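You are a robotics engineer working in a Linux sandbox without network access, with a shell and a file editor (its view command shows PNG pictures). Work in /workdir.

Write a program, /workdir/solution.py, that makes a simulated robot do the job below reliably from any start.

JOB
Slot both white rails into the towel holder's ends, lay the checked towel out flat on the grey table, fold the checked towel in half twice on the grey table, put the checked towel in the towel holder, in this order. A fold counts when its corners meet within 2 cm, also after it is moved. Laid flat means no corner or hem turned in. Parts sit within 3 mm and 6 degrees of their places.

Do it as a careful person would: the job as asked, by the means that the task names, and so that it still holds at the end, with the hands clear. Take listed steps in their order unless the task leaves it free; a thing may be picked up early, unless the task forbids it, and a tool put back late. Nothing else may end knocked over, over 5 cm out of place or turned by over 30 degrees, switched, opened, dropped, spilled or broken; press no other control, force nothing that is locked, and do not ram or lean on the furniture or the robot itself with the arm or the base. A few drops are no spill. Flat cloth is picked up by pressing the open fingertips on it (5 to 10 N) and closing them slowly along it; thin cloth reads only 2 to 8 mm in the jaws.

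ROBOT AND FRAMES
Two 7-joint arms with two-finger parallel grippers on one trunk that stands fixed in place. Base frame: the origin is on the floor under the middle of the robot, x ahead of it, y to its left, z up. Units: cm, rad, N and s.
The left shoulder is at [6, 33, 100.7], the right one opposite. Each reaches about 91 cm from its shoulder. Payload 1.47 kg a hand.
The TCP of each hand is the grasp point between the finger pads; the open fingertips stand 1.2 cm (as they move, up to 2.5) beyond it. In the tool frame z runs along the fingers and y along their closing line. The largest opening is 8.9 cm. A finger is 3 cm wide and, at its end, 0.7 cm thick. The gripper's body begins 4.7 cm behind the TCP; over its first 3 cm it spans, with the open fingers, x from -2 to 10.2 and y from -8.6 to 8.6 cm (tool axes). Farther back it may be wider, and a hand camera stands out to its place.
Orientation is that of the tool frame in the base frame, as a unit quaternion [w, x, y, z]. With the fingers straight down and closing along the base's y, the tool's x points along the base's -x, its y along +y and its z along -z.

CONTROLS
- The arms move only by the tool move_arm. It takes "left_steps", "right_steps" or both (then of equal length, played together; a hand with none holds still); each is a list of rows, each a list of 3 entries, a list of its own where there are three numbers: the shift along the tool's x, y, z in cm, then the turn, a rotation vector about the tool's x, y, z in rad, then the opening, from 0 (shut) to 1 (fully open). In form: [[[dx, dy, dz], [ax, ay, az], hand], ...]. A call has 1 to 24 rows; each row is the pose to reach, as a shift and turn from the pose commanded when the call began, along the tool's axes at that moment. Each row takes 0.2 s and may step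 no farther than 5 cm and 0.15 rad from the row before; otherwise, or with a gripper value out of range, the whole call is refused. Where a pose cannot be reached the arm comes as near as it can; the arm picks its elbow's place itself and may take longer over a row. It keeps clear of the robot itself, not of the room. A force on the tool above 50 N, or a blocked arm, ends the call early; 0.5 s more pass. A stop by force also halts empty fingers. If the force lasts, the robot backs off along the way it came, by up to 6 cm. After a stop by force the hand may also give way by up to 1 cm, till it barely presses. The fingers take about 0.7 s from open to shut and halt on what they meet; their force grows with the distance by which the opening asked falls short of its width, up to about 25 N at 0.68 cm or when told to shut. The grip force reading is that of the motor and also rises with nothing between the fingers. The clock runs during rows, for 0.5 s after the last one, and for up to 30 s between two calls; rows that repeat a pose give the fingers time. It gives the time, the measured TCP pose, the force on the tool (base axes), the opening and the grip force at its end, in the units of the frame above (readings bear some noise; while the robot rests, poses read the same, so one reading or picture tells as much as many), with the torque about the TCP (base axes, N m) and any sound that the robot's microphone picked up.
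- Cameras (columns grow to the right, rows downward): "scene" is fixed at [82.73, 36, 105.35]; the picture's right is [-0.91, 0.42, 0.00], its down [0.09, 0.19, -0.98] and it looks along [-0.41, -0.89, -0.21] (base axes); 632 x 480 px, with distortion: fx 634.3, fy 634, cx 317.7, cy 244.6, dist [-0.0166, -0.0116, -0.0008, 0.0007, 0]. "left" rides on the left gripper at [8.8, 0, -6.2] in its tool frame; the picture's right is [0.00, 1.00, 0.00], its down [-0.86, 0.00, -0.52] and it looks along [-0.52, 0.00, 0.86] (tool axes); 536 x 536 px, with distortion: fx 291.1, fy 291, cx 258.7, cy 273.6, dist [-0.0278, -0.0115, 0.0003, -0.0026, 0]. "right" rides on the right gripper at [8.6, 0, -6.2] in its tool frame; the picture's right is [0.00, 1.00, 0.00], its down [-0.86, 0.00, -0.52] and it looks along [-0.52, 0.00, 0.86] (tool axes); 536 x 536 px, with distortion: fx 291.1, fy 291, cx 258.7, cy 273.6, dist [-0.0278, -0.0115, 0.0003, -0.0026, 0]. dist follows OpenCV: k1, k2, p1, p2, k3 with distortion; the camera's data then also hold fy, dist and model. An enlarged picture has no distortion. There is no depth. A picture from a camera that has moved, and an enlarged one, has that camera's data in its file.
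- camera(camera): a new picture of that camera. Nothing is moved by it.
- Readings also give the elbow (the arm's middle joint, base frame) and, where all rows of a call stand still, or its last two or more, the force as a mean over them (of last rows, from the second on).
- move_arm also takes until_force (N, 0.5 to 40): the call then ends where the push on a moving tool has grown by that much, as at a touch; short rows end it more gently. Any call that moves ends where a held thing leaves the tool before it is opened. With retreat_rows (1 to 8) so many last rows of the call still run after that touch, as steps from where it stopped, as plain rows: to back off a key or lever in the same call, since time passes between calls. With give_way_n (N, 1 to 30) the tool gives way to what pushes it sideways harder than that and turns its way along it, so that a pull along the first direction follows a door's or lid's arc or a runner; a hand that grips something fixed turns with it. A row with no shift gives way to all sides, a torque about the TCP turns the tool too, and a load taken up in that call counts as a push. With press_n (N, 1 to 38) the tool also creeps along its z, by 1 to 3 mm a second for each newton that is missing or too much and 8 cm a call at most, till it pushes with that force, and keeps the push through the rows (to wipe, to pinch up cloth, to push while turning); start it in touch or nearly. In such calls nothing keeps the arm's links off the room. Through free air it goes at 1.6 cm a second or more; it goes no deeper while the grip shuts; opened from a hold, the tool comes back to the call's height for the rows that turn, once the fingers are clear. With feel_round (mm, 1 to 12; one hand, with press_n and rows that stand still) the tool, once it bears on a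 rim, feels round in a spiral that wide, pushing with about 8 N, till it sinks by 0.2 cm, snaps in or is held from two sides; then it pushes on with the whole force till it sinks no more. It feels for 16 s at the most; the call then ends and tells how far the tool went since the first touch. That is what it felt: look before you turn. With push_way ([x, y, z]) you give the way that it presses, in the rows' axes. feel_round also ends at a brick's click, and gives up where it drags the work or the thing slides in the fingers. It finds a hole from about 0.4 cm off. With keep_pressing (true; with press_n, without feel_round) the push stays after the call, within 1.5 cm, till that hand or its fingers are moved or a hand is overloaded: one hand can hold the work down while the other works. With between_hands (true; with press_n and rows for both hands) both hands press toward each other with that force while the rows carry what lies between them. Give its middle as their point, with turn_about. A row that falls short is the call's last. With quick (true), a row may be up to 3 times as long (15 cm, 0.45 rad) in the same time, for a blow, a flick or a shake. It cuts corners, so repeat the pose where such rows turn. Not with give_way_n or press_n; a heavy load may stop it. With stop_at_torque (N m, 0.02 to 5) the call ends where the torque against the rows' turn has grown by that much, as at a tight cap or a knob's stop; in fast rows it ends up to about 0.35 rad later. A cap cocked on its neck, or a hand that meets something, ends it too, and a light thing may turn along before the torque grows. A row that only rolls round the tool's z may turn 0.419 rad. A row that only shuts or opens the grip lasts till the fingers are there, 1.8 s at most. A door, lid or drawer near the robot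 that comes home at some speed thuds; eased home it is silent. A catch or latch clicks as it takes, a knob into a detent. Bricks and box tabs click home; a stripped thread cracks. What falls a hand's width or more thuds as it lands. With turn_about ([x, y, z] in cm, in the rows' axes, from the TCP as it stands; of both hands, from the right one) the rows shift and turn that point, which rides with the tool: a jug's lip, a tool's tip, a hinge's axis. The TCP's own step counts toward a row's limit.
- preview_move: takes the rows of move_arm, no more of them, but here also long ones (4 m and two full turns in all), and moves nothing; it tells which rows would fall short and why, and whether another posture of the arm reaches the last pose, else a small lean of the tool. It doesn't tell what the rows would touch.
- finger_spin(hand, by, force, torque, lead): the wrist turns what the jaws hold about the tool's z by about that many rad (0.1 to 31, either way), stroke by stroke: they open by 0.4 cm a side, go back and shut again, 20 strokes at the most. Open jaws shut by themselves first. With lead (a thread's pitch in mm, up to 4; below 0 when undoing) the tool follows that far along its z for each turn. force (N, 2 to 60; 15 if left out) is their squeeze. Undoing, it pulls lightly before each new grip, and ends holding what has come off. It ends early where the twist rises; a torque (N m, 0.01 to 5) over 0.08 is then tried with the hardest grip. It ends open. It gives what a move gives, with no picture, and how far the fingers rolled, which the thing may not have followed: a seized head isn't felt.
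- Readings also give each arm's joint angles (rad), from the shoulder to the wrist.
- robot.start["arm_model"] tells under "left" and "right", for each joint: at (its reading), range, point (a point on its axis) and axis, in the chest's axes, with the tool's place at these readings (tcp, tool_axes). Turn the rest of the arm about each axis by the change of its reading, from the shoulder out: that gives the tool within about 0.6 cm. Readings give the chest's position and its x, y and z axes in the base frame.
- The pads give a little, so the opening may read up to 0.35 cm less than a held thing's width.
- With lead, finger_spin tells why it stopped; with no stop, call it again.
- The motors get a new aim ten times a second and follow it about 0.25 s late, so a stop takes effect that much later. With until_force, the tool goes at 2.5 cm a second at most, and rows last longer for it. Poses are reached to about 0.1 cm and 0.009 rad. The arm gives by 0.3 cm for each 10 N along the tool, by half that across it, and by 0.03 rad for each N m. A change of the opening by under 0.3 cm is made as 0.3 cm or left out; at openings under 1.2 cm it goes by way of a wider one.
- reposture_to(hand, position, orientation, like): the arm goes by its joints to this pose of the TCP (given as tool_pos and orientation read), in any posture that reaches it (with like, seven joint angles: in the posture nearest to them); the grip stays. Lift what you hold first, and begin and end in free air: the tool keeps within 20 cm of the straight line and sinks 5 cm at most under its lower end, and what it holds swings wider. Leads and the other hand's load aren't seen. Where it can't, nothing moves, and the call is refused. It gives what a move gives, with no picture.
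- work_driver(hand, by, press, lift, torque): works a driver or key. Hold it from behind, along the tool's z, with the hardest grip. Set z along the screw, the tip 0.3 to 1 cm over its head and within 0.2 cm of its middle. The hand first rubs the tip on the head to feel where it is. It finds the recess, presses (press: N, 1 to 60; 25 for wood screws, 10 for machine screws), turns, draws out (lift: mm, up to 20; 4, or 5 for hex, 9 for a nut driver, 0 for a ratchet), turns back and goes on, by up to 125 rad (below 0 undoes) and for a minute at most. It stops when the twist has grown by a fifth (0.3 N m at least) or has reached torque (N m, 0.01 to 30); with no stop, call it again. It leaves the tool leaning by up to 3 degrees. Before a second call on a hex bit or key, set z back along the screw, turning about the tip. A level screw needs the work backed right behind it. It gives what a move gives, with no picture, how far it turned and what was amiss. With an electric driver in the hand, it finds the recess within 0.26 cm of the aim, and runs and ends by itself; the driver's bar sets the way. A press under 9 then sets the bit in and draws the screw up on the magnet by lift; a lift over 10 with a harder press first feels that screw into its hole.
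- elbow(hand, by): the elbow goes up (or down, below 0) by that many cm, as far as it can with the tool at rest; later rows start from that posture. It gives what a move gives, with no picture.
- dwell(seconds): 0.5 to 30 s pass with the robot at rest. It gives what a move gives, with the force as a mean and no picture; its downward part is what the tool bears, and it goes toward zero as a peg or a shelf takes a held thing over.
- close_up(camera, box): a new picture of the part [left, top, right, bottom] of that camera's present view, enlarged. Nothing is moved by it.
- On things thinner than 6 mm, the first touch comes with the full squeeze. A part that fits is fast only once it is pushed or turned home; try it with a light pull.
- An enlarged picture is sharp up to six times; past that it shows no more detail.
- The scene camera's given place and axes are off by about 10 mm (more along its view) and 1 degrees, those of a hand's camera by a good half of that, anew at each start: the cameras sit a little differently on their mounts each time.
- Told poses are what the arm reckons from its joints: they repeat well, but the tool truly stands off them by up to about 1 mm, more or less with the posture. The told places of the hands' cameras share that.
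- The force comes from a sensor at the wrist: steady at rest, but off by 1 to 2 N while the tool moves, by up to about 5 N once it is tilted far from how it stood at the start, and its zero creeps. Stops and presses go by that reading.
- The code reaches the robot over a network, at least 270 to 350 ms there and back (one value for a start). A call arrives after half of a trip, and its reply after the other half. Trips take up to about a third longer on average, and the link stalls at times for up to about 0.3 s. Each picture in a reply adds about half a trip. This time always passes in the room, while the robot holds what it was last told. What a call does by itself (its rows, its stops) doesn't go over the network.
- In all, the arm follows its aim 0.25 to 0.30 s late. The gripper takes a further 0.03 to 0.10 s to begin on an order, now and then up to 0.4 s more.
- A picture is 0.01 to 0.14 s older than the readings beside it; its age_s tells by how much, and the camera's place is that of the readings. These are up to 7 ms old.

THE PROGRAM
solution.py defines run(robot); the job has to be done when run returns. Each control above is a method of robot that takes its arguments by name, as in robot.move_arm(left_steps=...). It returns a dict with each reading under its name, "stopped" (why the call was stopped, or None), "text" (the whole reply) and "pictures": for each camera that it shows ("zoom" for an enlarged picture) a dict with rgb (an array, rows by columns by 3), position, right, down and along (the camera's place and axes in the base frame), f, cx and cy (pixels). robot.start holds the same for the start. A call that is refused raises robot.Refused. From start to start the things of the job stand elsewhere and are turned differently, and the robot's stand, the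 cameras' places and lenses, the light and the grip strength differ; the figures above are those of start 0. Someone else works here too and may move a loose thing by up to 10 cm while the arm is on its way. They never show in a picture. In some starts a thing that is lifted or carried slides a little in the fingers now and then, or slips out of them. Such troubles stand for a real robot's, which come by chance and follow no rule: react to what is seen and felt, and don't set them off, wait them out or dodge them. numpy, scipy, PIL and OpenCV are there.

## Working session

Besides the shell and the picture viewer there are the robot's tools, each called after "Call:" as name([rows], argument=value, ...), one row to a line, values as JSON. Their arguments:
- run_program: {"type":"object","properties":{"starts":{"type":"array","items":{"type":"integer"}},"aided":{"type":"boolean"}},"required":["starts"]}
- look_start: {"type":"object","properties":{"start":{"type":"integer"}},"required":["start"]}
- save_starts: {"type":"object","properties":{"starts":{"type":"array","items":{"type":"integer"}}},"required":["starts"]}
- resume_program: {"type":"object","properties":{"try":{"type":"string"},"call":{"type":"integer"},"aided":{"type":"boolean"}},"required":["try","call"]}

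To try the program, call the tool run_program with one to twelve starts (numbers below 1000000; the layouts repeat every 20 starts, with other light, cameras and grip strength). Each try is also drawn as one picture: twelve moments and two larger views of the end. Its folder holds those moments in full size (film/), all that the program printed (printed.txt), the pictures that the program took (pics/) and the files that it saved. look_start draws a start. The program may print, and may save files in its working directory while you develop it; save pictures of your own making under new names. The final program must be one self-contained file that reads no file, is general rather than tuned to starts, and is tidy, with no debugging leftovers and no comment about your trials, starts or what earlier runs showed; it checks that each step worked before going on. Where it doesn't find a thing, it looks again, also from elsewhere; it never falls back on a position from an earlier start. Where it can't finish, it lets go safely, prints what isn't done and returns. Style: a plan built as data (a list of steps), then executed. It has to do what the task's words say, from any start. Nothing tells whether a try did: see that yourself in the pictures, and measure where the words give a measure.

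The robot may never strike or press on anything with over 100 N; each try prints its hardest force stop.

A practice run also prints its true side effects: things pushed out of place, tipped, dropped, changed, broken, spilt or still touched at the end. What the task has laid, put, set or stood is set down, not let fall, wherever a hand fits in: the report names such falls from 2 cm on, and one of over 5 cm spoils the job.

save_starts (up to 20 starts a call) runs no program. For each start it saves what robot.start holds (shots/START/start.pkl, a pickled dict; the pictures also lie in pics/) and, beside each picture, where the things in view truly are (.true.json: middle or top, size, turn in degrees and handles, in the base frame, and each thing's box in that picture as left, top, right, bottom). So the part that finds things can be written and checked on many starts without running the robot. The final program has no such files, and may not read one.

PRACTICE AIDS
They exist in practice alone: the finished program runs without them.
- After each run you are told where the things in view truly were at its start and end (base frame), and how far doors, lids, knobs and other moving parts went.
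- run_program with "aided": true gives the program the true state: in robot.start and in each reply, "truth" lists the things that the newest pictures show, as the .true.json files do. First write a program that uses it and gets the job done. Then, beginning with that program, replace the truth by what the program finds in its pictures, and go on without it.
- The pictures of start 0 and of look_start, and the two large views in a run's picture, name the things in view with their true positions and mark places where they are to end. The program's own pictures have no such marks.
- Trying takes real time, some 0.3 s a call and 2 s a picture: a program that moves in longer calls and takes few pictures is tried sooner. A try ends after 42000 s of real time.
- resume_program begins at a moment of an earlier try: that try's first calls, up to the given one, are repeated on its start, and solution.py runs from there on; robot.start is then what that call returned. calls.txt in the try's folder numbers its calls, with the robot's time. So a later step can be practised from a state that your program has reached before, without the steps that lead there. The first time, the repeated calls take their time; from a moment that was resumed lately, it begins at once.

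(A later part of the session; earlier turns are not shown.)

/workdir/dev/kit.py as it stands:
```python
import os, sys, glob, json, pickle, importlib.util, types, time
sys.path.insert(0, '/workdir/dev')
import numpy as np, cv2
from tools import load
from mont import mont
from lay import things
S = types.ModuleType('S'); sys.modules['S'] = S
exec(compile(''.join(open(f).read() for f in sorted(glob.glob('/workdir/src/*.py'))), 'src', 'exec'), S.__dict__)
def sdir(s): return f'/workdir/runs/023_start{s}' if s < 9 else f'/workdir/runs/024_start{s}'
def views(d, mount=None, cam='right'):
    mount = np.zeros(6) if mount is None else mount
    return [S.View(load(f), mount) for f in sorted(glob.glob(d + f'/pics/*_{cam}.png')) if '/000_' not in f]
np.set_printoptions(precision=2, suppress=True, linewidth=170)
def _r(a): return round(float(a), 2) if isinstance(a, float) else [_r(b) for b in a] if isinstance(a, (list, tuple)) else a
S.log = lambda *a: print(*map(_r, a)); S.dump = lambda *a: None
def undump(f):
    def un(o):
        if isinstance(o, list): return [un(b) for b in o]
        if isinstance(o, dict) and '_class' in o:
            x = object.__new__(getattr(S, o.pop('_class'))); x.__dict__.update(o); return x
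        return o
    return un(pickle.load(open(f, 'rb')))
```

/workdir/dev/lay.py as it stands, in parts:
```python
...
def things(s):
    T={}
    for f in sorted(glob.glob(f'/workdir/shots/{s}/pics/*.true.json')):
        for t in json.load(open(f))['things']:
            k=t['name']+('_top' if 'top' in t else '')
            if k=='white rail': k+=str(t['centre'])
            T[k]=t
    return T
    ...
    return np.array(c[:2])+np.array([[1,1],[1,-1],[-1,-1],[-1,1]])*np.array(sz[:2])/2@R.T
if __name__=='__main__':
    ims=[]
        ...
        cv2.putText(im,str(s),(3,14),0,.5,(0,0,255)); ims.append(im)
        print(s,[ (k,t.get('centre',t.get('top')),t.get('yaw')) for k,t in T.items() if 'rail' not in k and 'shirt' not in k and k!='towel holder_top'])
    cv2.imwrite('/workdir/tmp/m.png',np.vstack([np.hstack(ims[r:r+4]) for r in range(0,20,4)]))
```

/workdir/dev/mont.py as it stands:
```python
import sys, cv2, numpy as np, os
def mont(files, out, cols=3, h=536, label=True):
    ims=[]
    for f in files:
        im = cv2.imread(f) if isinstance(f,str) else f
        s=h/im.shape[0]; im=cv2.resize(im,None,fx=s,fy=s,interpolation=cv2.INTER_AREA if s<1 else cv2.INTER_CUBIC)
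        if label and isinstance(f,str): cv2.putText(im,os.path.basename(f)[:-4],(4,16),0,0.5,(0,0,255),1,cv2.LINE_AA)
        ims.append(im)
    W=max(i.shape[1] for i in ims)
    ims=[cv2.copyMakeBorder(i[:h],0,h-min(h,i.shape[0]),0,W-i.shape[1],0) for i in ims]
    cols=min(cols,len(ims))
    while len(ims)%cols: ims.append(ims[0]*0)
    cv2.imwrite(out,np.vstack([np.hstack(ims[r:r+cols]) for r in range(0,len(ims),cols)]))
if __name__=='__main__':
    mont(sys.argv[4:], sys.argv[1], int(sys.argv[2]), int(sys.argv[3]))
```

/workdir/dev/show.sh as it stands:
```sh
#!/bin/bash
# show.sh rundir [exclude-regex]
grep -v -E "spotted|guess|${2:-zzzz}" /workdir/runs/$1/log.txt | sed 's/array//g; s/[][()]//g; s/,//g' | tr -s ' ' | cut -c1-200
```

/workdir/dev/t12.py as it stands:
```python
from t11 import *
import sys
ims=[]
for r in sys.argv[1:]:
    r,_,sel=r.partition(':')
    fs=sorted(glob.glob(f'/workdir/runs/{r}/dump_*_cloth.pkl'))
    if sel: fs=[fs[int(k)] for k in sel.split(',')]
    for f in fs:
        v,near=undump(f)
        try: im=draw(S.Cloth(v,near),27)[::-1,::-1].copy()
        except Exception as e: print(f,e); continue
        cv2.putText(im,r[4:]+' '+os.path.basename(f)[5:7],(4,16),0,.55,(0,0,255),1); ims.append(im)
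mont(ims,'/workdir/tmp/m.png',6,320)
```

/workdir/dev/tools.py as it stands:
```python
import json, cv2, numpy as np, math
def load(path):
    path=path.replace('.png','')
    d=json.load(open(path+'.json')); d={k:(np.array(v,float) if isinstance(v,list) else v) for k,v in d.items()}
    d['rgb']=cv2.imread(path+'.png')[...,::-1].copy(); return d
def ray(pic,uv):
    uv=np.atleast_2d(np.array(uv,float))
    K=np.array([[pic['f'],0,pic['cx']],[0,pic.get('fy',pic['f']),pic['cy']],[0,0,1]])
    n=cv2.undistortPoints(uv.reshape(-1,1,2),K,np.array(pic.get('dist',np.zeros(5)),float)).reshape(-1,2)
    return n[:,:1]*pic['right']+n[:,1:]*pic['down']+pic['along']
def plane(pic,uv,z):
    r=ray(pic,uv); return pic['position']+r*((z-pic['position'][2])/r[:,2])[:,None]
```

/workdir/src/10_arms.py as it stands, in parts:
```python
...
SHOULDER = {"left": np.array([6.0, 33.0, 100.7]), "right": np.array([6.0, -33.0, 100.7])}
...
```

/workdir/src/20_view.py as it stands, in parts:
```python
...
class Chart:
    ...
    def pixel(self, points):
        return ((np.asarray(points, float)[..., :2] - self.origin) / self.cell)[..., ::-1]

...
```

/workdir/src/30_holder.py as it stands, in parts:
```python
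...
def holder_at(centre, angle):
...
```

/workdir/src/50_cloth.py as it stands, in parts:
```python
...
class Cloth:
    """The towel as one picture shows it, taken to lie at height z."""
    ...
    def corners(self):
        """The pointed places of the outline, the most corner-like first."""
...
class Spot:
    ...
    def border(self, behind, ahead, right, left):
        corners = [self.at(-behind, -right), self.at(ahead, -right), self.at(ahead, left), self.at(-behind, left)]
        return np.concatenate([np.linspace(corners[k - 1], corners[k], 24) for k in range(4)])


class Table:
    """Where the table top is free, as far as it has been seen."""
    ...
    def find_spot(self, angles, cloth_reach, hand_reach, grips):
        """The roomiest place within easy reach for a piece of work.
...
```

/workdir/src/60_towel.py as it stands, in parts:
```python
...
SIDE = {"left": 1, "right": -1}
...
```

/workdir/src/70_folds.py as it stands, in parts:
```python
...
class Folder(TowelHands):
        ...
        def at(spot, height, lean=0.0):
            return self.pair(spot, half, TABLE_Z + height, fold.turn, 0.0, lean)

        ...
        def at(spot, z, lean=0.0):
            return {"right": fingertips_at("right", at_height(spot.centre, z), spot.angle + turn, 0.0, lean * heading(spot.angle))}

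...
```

View /workdir/tmp/m.png

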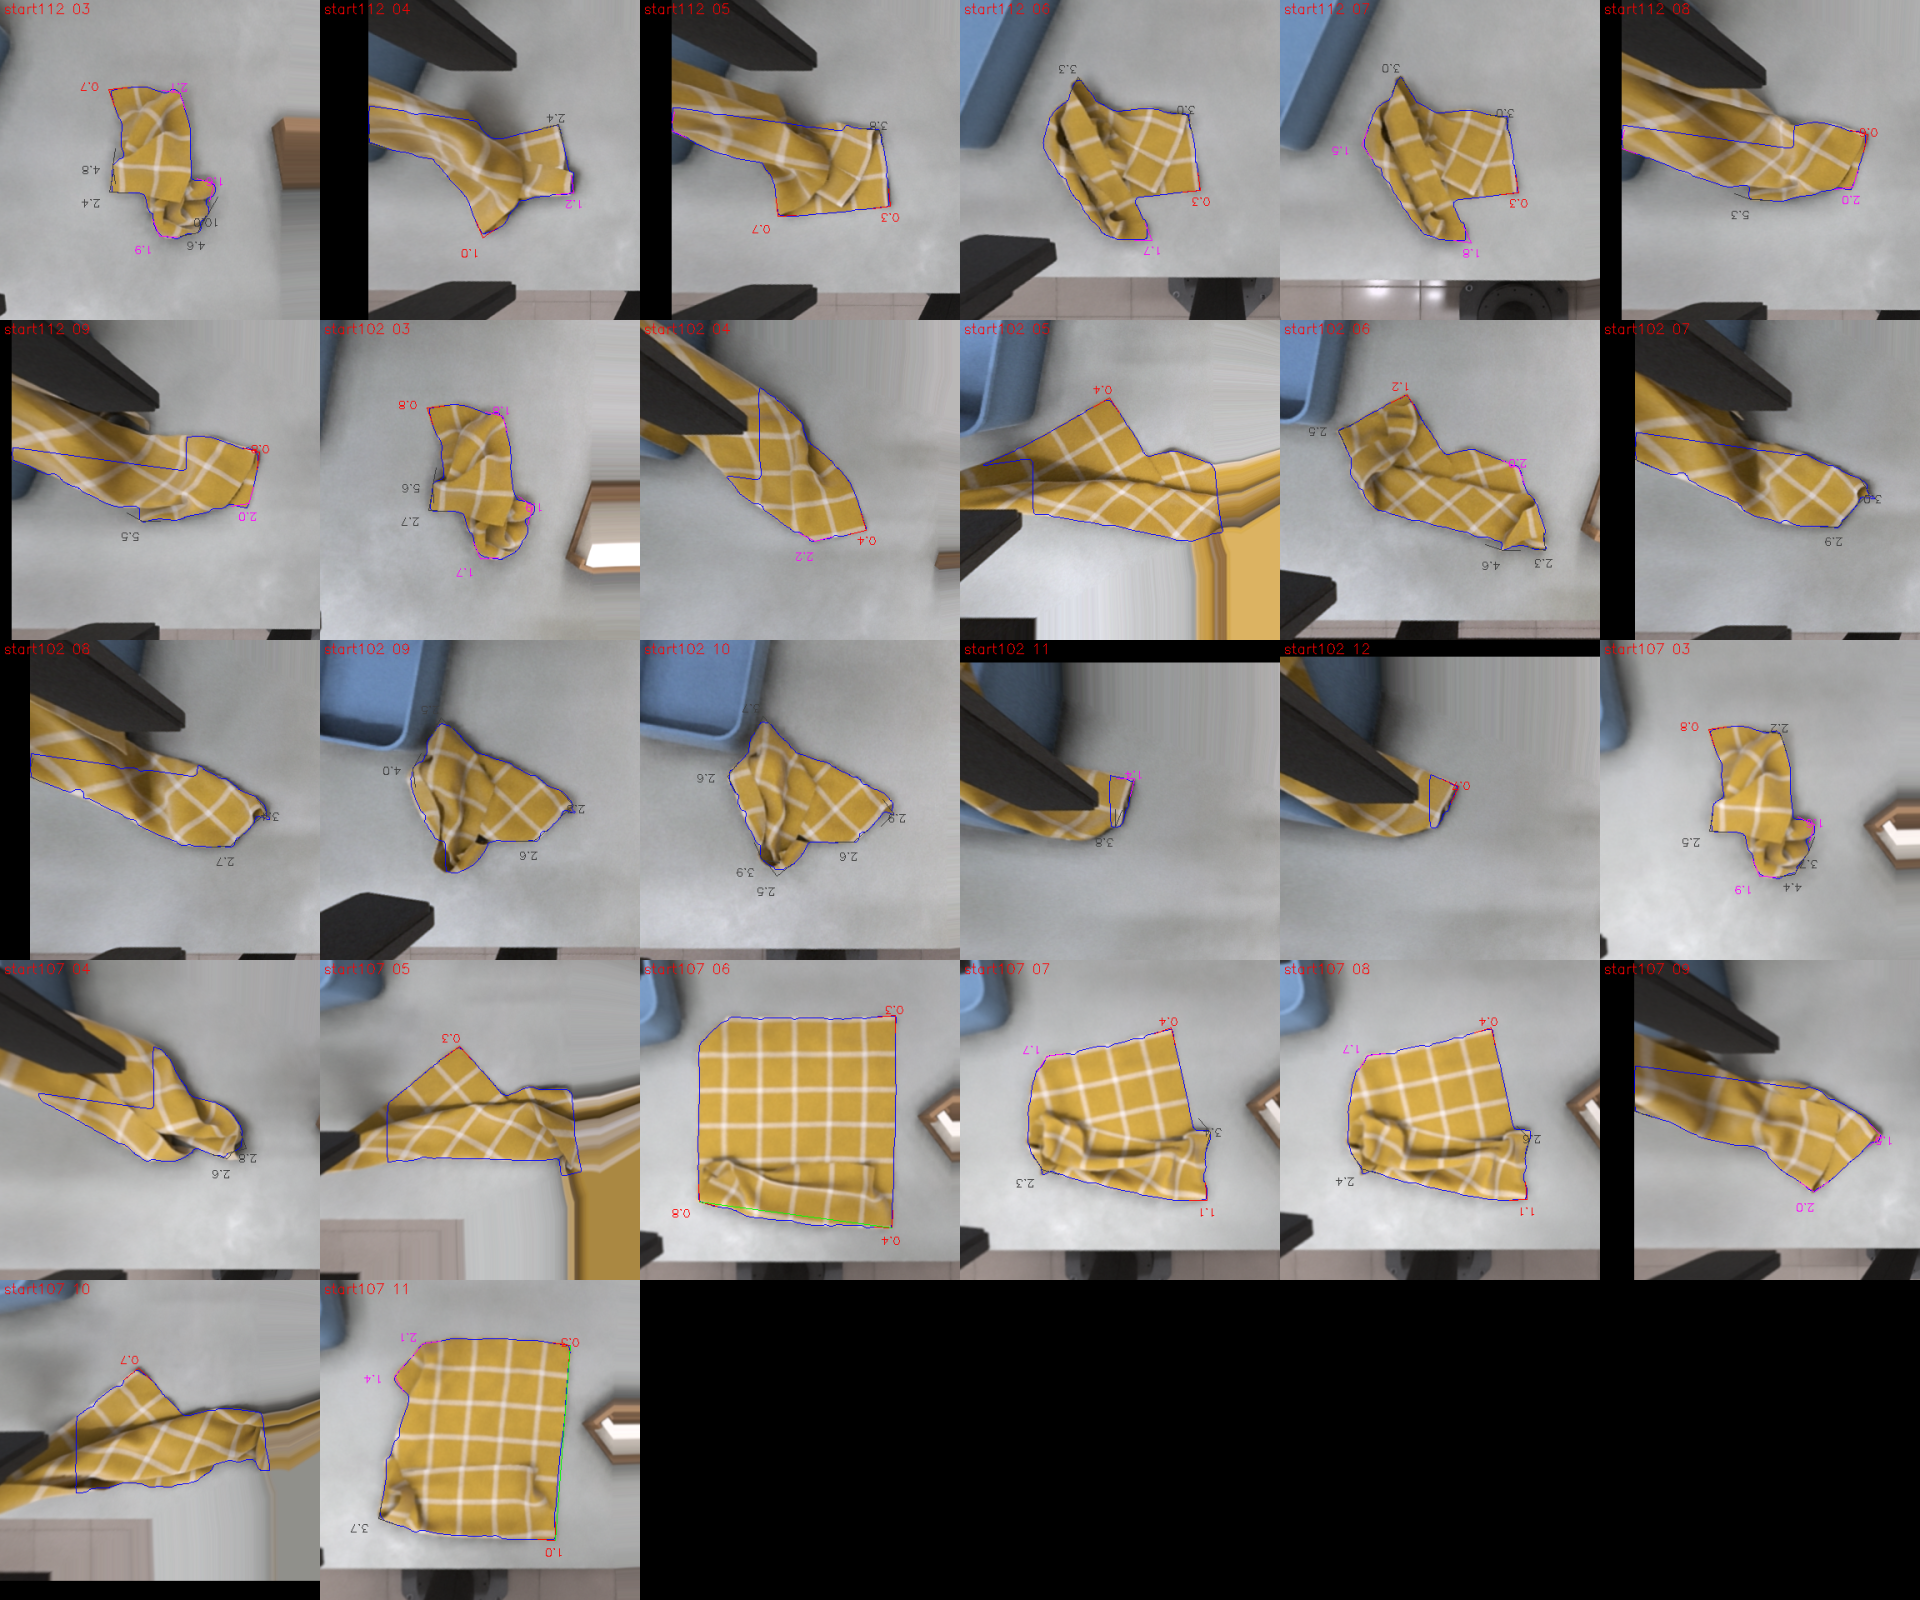

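```bash
cd /workdir
cat dev/lay.py | head -30; cat > dev/t13.py <<'E'
from kit import *
def table_of(s):
    T=things(s); H=T['towel holder']; holder=S.holder_at(H['centre'],np.radians(H['yaw']+90))
    vs=views(sdir(s)); middle=np.array([52.0,holder.centre[1]+40])
    return S.Table(vs,middle,holder),holder
if __name__=='__main__':
  ims=[]
  for s in list(range(12))+list(range(13,20)):
    tab,holder=table_of(s)
    lane=tab.find_spot(np.radians(np.arange(-24, 25, 4)), (24, 24, 17, 17), (9, 33, 21, 21),((22, 12), (22, -12)))
    a,b=tab._to_anything,tab._to_tall
    im=np.stack([np.where(b<0,255,np.where(a<0,60,200)),np.where(a<0,90,200),np.where(a<0,90,200)],-1).astype(np.uint8)
    k=3; im=cv2.resize(im,None,fx=k,fy=k,interpolation=cv2.INTER_NEAREST)
    P=lambda p:np.int32(tab.chart.pixel(p)*k)
    cv2.polylines(im,[P(lane.border(23.2,23.2,16.6,16.6))],True,(0,160,255),2)
    for h in S.HANDS:
        cv2.circle(im,tuple(P(S.SHOULDER[h]).tolist()),int(72*2*k),(0,0,255),1)
    sp=[round(np.linalg.norm(lane.at(22,S.SIDE[h]*12)-S.SHOULDER[h][:2])) for h in S.HANDS]
    im=im[::-1,::-1].copy(); cv2.putText(im,f'{s} {sp} e{tab.edge:.0f}',(4,36),0,1.2,(0,0,0),3); ims.append(im)
  mont(ims,'/workdir/tmp/m.png',7,270)
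E
cd dev; python3 t13.py
```

```text
import json,glob,numpy as np,cv2,math
def things(s):
    T={}
    for f in sorted(glob.glob(f'/workdir/shots/{s}/pics/*.true.json')):
        for t in json.load(open(f))['things']:
            k=t['name']+('_top' if 'top' in t else '')
            if k=='white rail': k+=str(t['centre'])
            T[k]=t
    return T
def rect(c,sz,yaw):
    a=math.radians(yaw); R=np.array([[math.cos(a),-math.sin(a)],[math.sin(a),math.cos(a)]])
    return np.array(c[:2])+np.array([[1,1],[1,-1],[-1,-1],[-1,1]])*np.array(sz[:2])/2@R.T
if __name__=='__main__':
    ims=[]
    for s in range(20):
        T=things(s); im=np.full((230,340,3),255,np.uint8)
        px=lambda P:np.int32(np.stack([(70-np.atleast_2d(P)[:,1])*2,(115-np.atleast_2d(P)[:,0])*2],-1))
        for k,t in T.items():
            if 'size' in t: cv2.polylines(im,[px(rect(t.get('centre',t.get('top')),t['size'],t['yaw']))],True,(0,0,0) if 'table' in k else (0,80,160) if 'holder' in k else (200,100,0),1)
            elif 'corners' in t: cv2.polylines(im,[px(np.array(t['corners']))],True,(0,200,200),1)
        for y in (33,-33): cv2.circle(im,tuple(px([6,y])[0].tolist()),3,(0,0,255),-1); cv2.circle(im,tuple(px([6,y])[0].tolist()),144,(200,200,255),1)
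        cv2.putText(im,str(s),(3,14),0,.5,(0,0,255)); ims.append(im)
        print(s,[ (k,t.get('centre',t.get('top')),t.get('yaw')) for k,t in T.items() if 'rail' not in k and 'shirt' not in k and k!='towel holder_top'])
    cv2.imwrite('/workdir/tmp/m.png',np.vstack([np.hstack(ims[r:r+4]) for r in range(0,20,4)]))
spot [ 58.  -12.3] 0.0 5.5 4.0
spot [ 49.  -17.4] -4.0 4.5 1.5
spot [53.  -9.7] -16.0 2.5 1.41
spot [42.  -7.7] 0.0 0.5 -0.5
spot [48.  -6.6] 0.0 4.92 14.5
spot [58.  -9.4] -8.0 3.0 1.5
spot [58.  -6.7] -16.0 2.0 1.0
spot [59.  -4.1] 0.0 2.0 61.44
spot [63.   6.4] -24.0 0.5 0.5
spot [45. -7.] 0.0 2.5 2.5
spot [ 52.  -15.3] 0.0 4.5 10.0
spot [ 58.  -18.5] 0.0 5.5 57.88
spot [ 66.  -22.3] 0.0 2.5 0.71
spot [56.   4.4] -16.0 5.5 4.92
spot [ 54.  -12.6] 4.0 5.0 11.1
spot [ 48.  -14.3] 4.0 5.5 10.69
spot [47.  -6.1] 0.0 4.0 0.71
spot [51.  -8.9] 0.0 3.5 5.5
spot [58.  -0.7] -16.0 3.16 2.55
```

View /workdir/tmp/m.png

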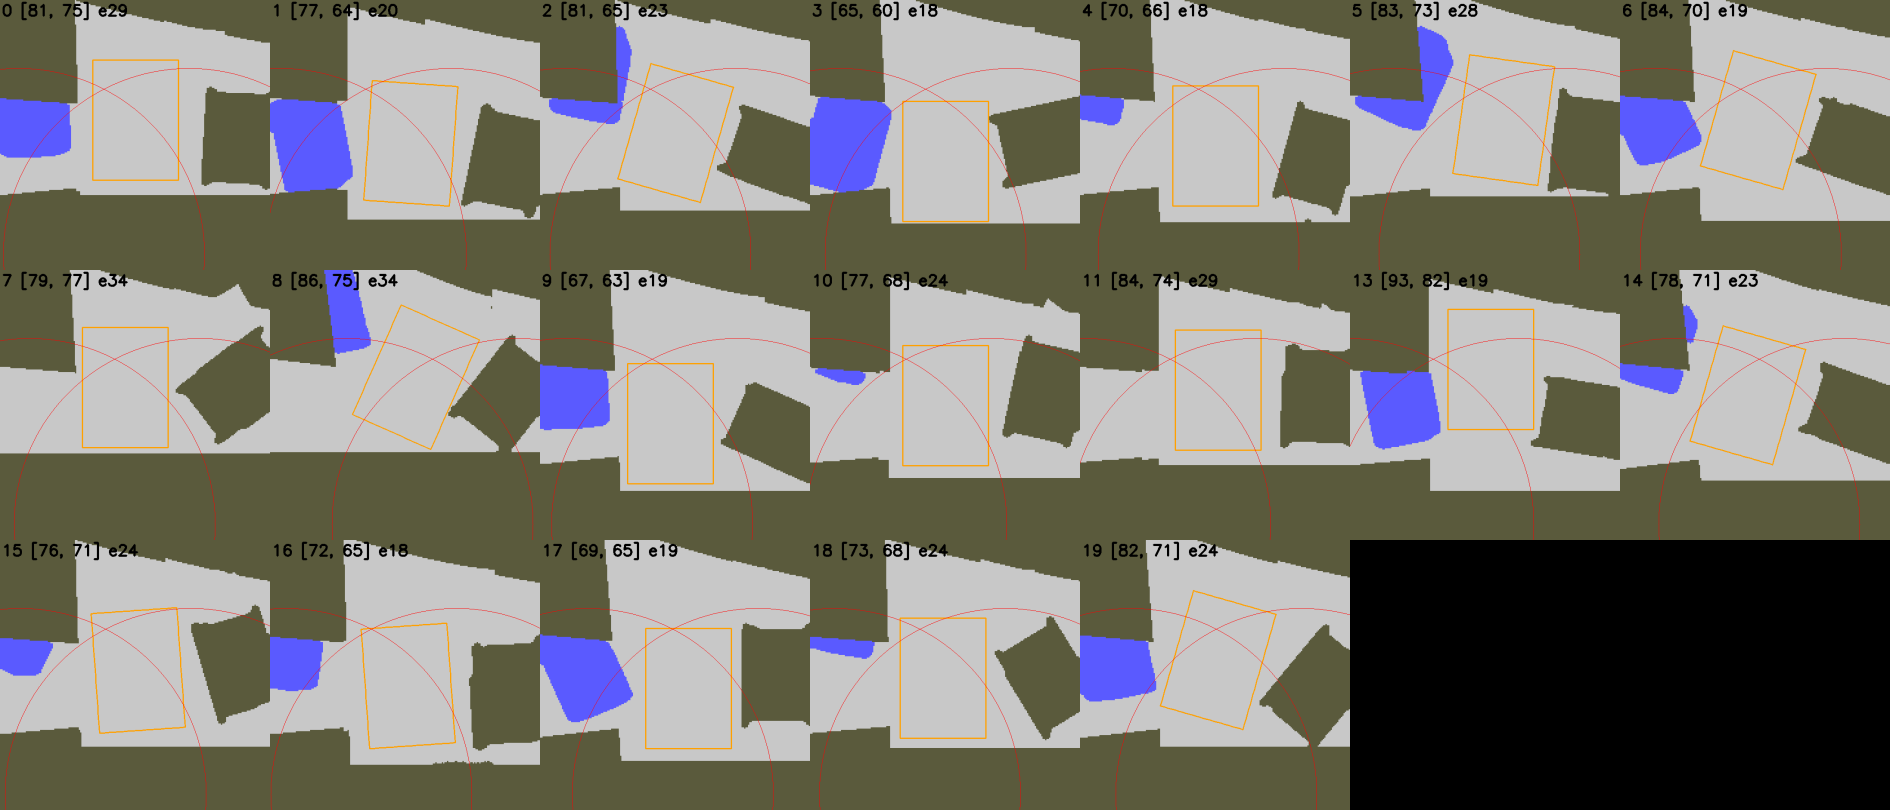

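```bash
cd /workdir/dev; python3 t12.py 037_start108; bash show.sh 037_start108 | sed -n '/lay it down by a hem/,/lay the towel flat/p';  bash show.sh 037_start107 | sed -n '/lay it down by a hem 218/,/lay the towel flat/p'
```

```text
STEP lay it down by a hem 360.8
 TRUTH 2.0 -14.1 0.1 -13.6 -11.2 1.1 11.1 2.8 0.3 0.6 22.6 9.6 60.12 7.12 0.36 86.5 pairs 37.9 28.4 15.9 24.3 19.2 37.6
next corner 70.97 10.18 0.26 72.19 8.37
pinch 'right' 69.33 12.76 74.35 0.43 7.1 0.27 0.07
 moved 383.8 'left' 66.16 16.78 122.47 0.24 'right' 56.79 -4.01 121.87 0.29
 moved 385.7 'left' 66.64 17.8 122.39 0.24 'right' 56.17 -5.36 121.98 0.32
hem 25.41
 moved 388.7 'left' 81.99 10.74 123.34 0.24 'right' 71.98 -11.86 122.55 0.29
 moved 395.8 'left' 65.49 17.79 76.01 0.24 'right' 55.5 -4.38 75.99 0.29
STEP lay the towel flat 401.0
STEP lay it down by a hem 218.5
 TRUTH -11.2 -13.6 0.1 3.4 -12.9 0.1 -4.3 22.1 9.6 12.0 4.4 0.2 51.07 -5.1 0.31 86.5 pairs 29.4 37.1 14.6 25.8 37.6 19.3
next corner 63.06 -0.77 0.33 65.48 -1.45
pinch 'right' 60.37 0.81 74.07 0.27 6.1 0.01 0. 
 moved 239.3 'left' 57. 3.71 122.2 0.24 'right' 55.39 -19.27 121.59 0.24
 moved 241.3 'left' 56.95 5.19 122.23 0.24 'right' 55.17 -20.68 121.81 0.27
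hem 25.94
 moved 245.5 'left' 79.84 3.18 123.29 0.24 'right' 78.12 -22.05 122.7 0.24
 moved 253.1 'left' 49.93 5.15 76.02 0.24 'right' 48.17 -19.65 75.99 0.24
STEP lay the towel flat 257.0
```

View /workdir/tmp/m.png

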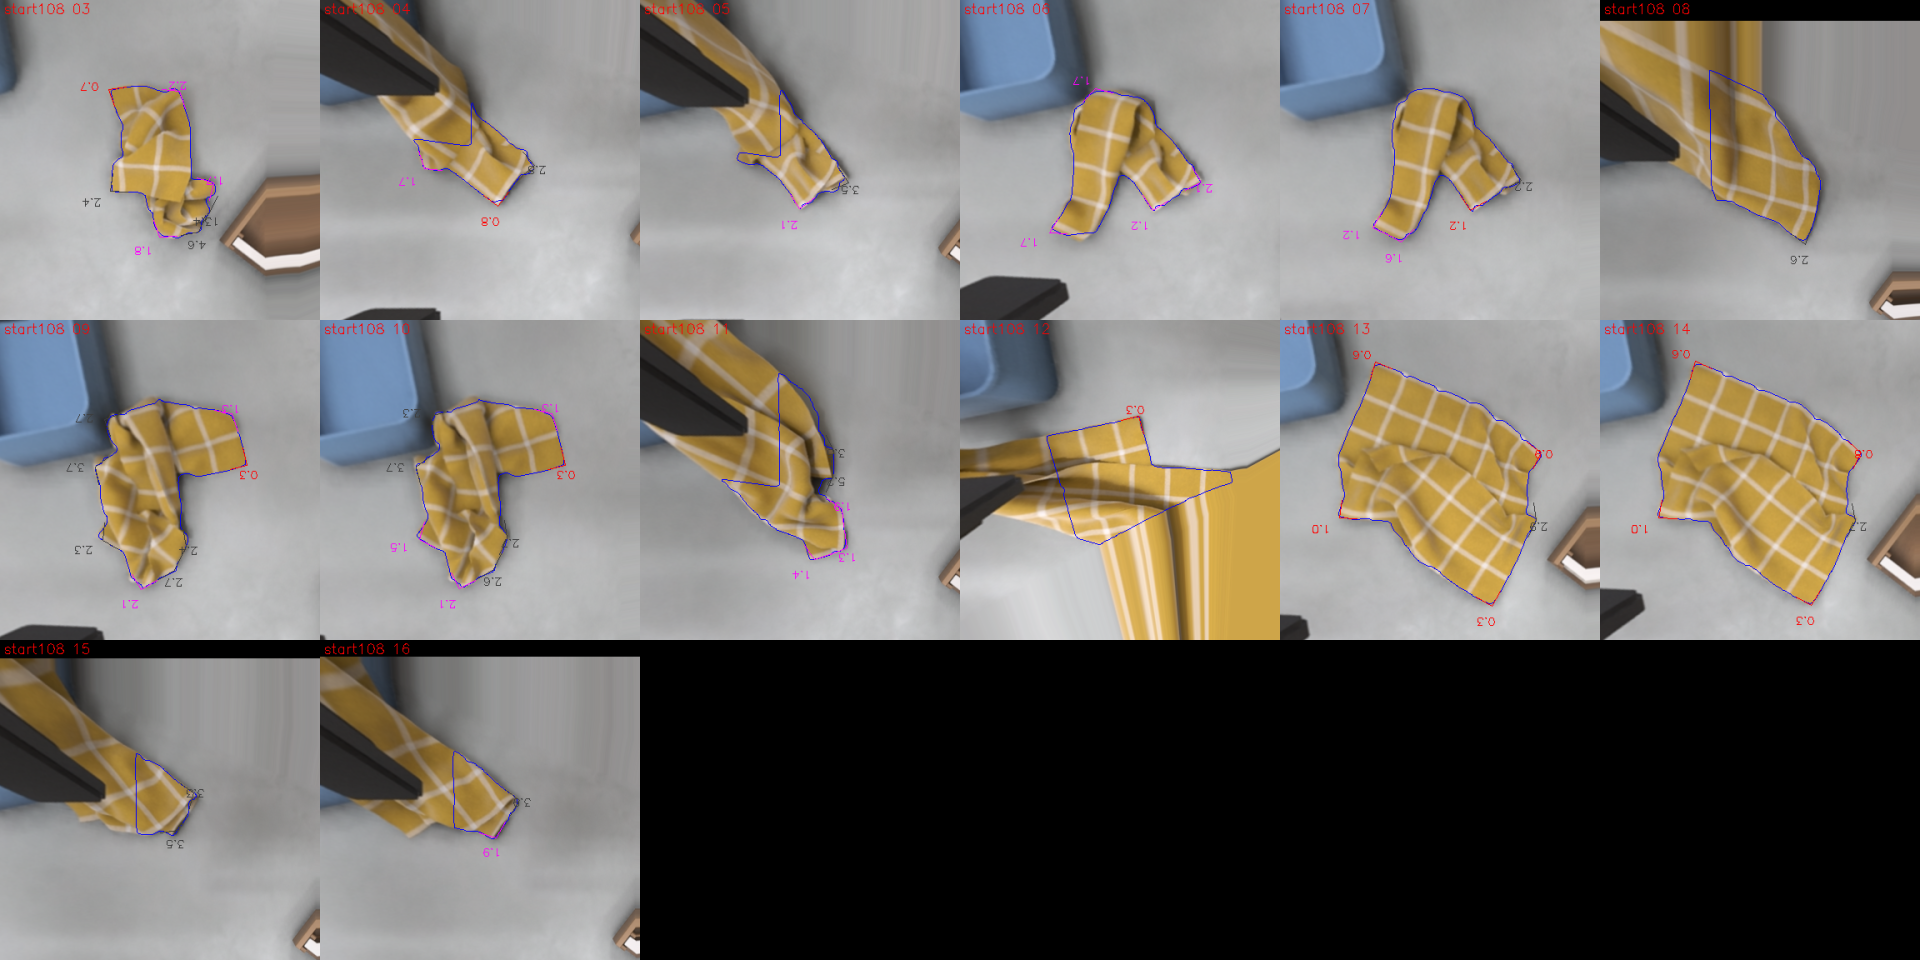

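```bash
cd /workdir/dev; python3 - <<'E'
from t11 import *
fs=sorted(glob.glob('/workdir/runs/037_start108/dump_*_cloth.pkl'))
v,near=undump(fs[10]); c=S.Cloth(v,near)
for k in c.corners(): print(k.tip,k.flaw,k.edges)
E
ls ../runs/037_start112/pics/*.png | tr '\n' ' ' | sed 's#../runs/037_start112/pics/##g'; cd ..; python3 dev/mont.py tmp/m.png 3 480 $(ls runs/037_start112/pics/*right.png | tail -4 | head -2) start0/pics/000_left.png
```

```text
[41.07 -1.07] 0.3387317292409538 [[ 0.87 -0.5 ]
 [ 0.5   0.87]]
[82.12 18.45] 0.5855853846284508 [[-0.95  0.31]
 [-0.39 -0.92]]
[66.86 -9.38] 0.8573197675126258 [[ 0.62  0.78]
 [-0.88  0.47]]
[55.91 24.52] 1.004639953264543 [[-0.04 -1.  ]
 [ 0.99 -0.14]]
[55.46 -8.46] 2.926623225700653 [[ 0.99  0.12]
 [-0.89  0.45]]
000_left.png 000_right.png 000_scene.png 004_right.png 007_right.png 009_right.png 012_right.png 014_right.png 017_right.png 020_right.png 023_right.png 025_right.png 028_right.png 037_right.png 041_right.png 050_right.png 053_right.png 055_right.png 058_right.png 067_right.png 076_right.png 078_right.png 081_right.png 084_right.png 096_right.png 103_right.png 116_right.png 118_right.png 130_right.png 136_right.png 
```

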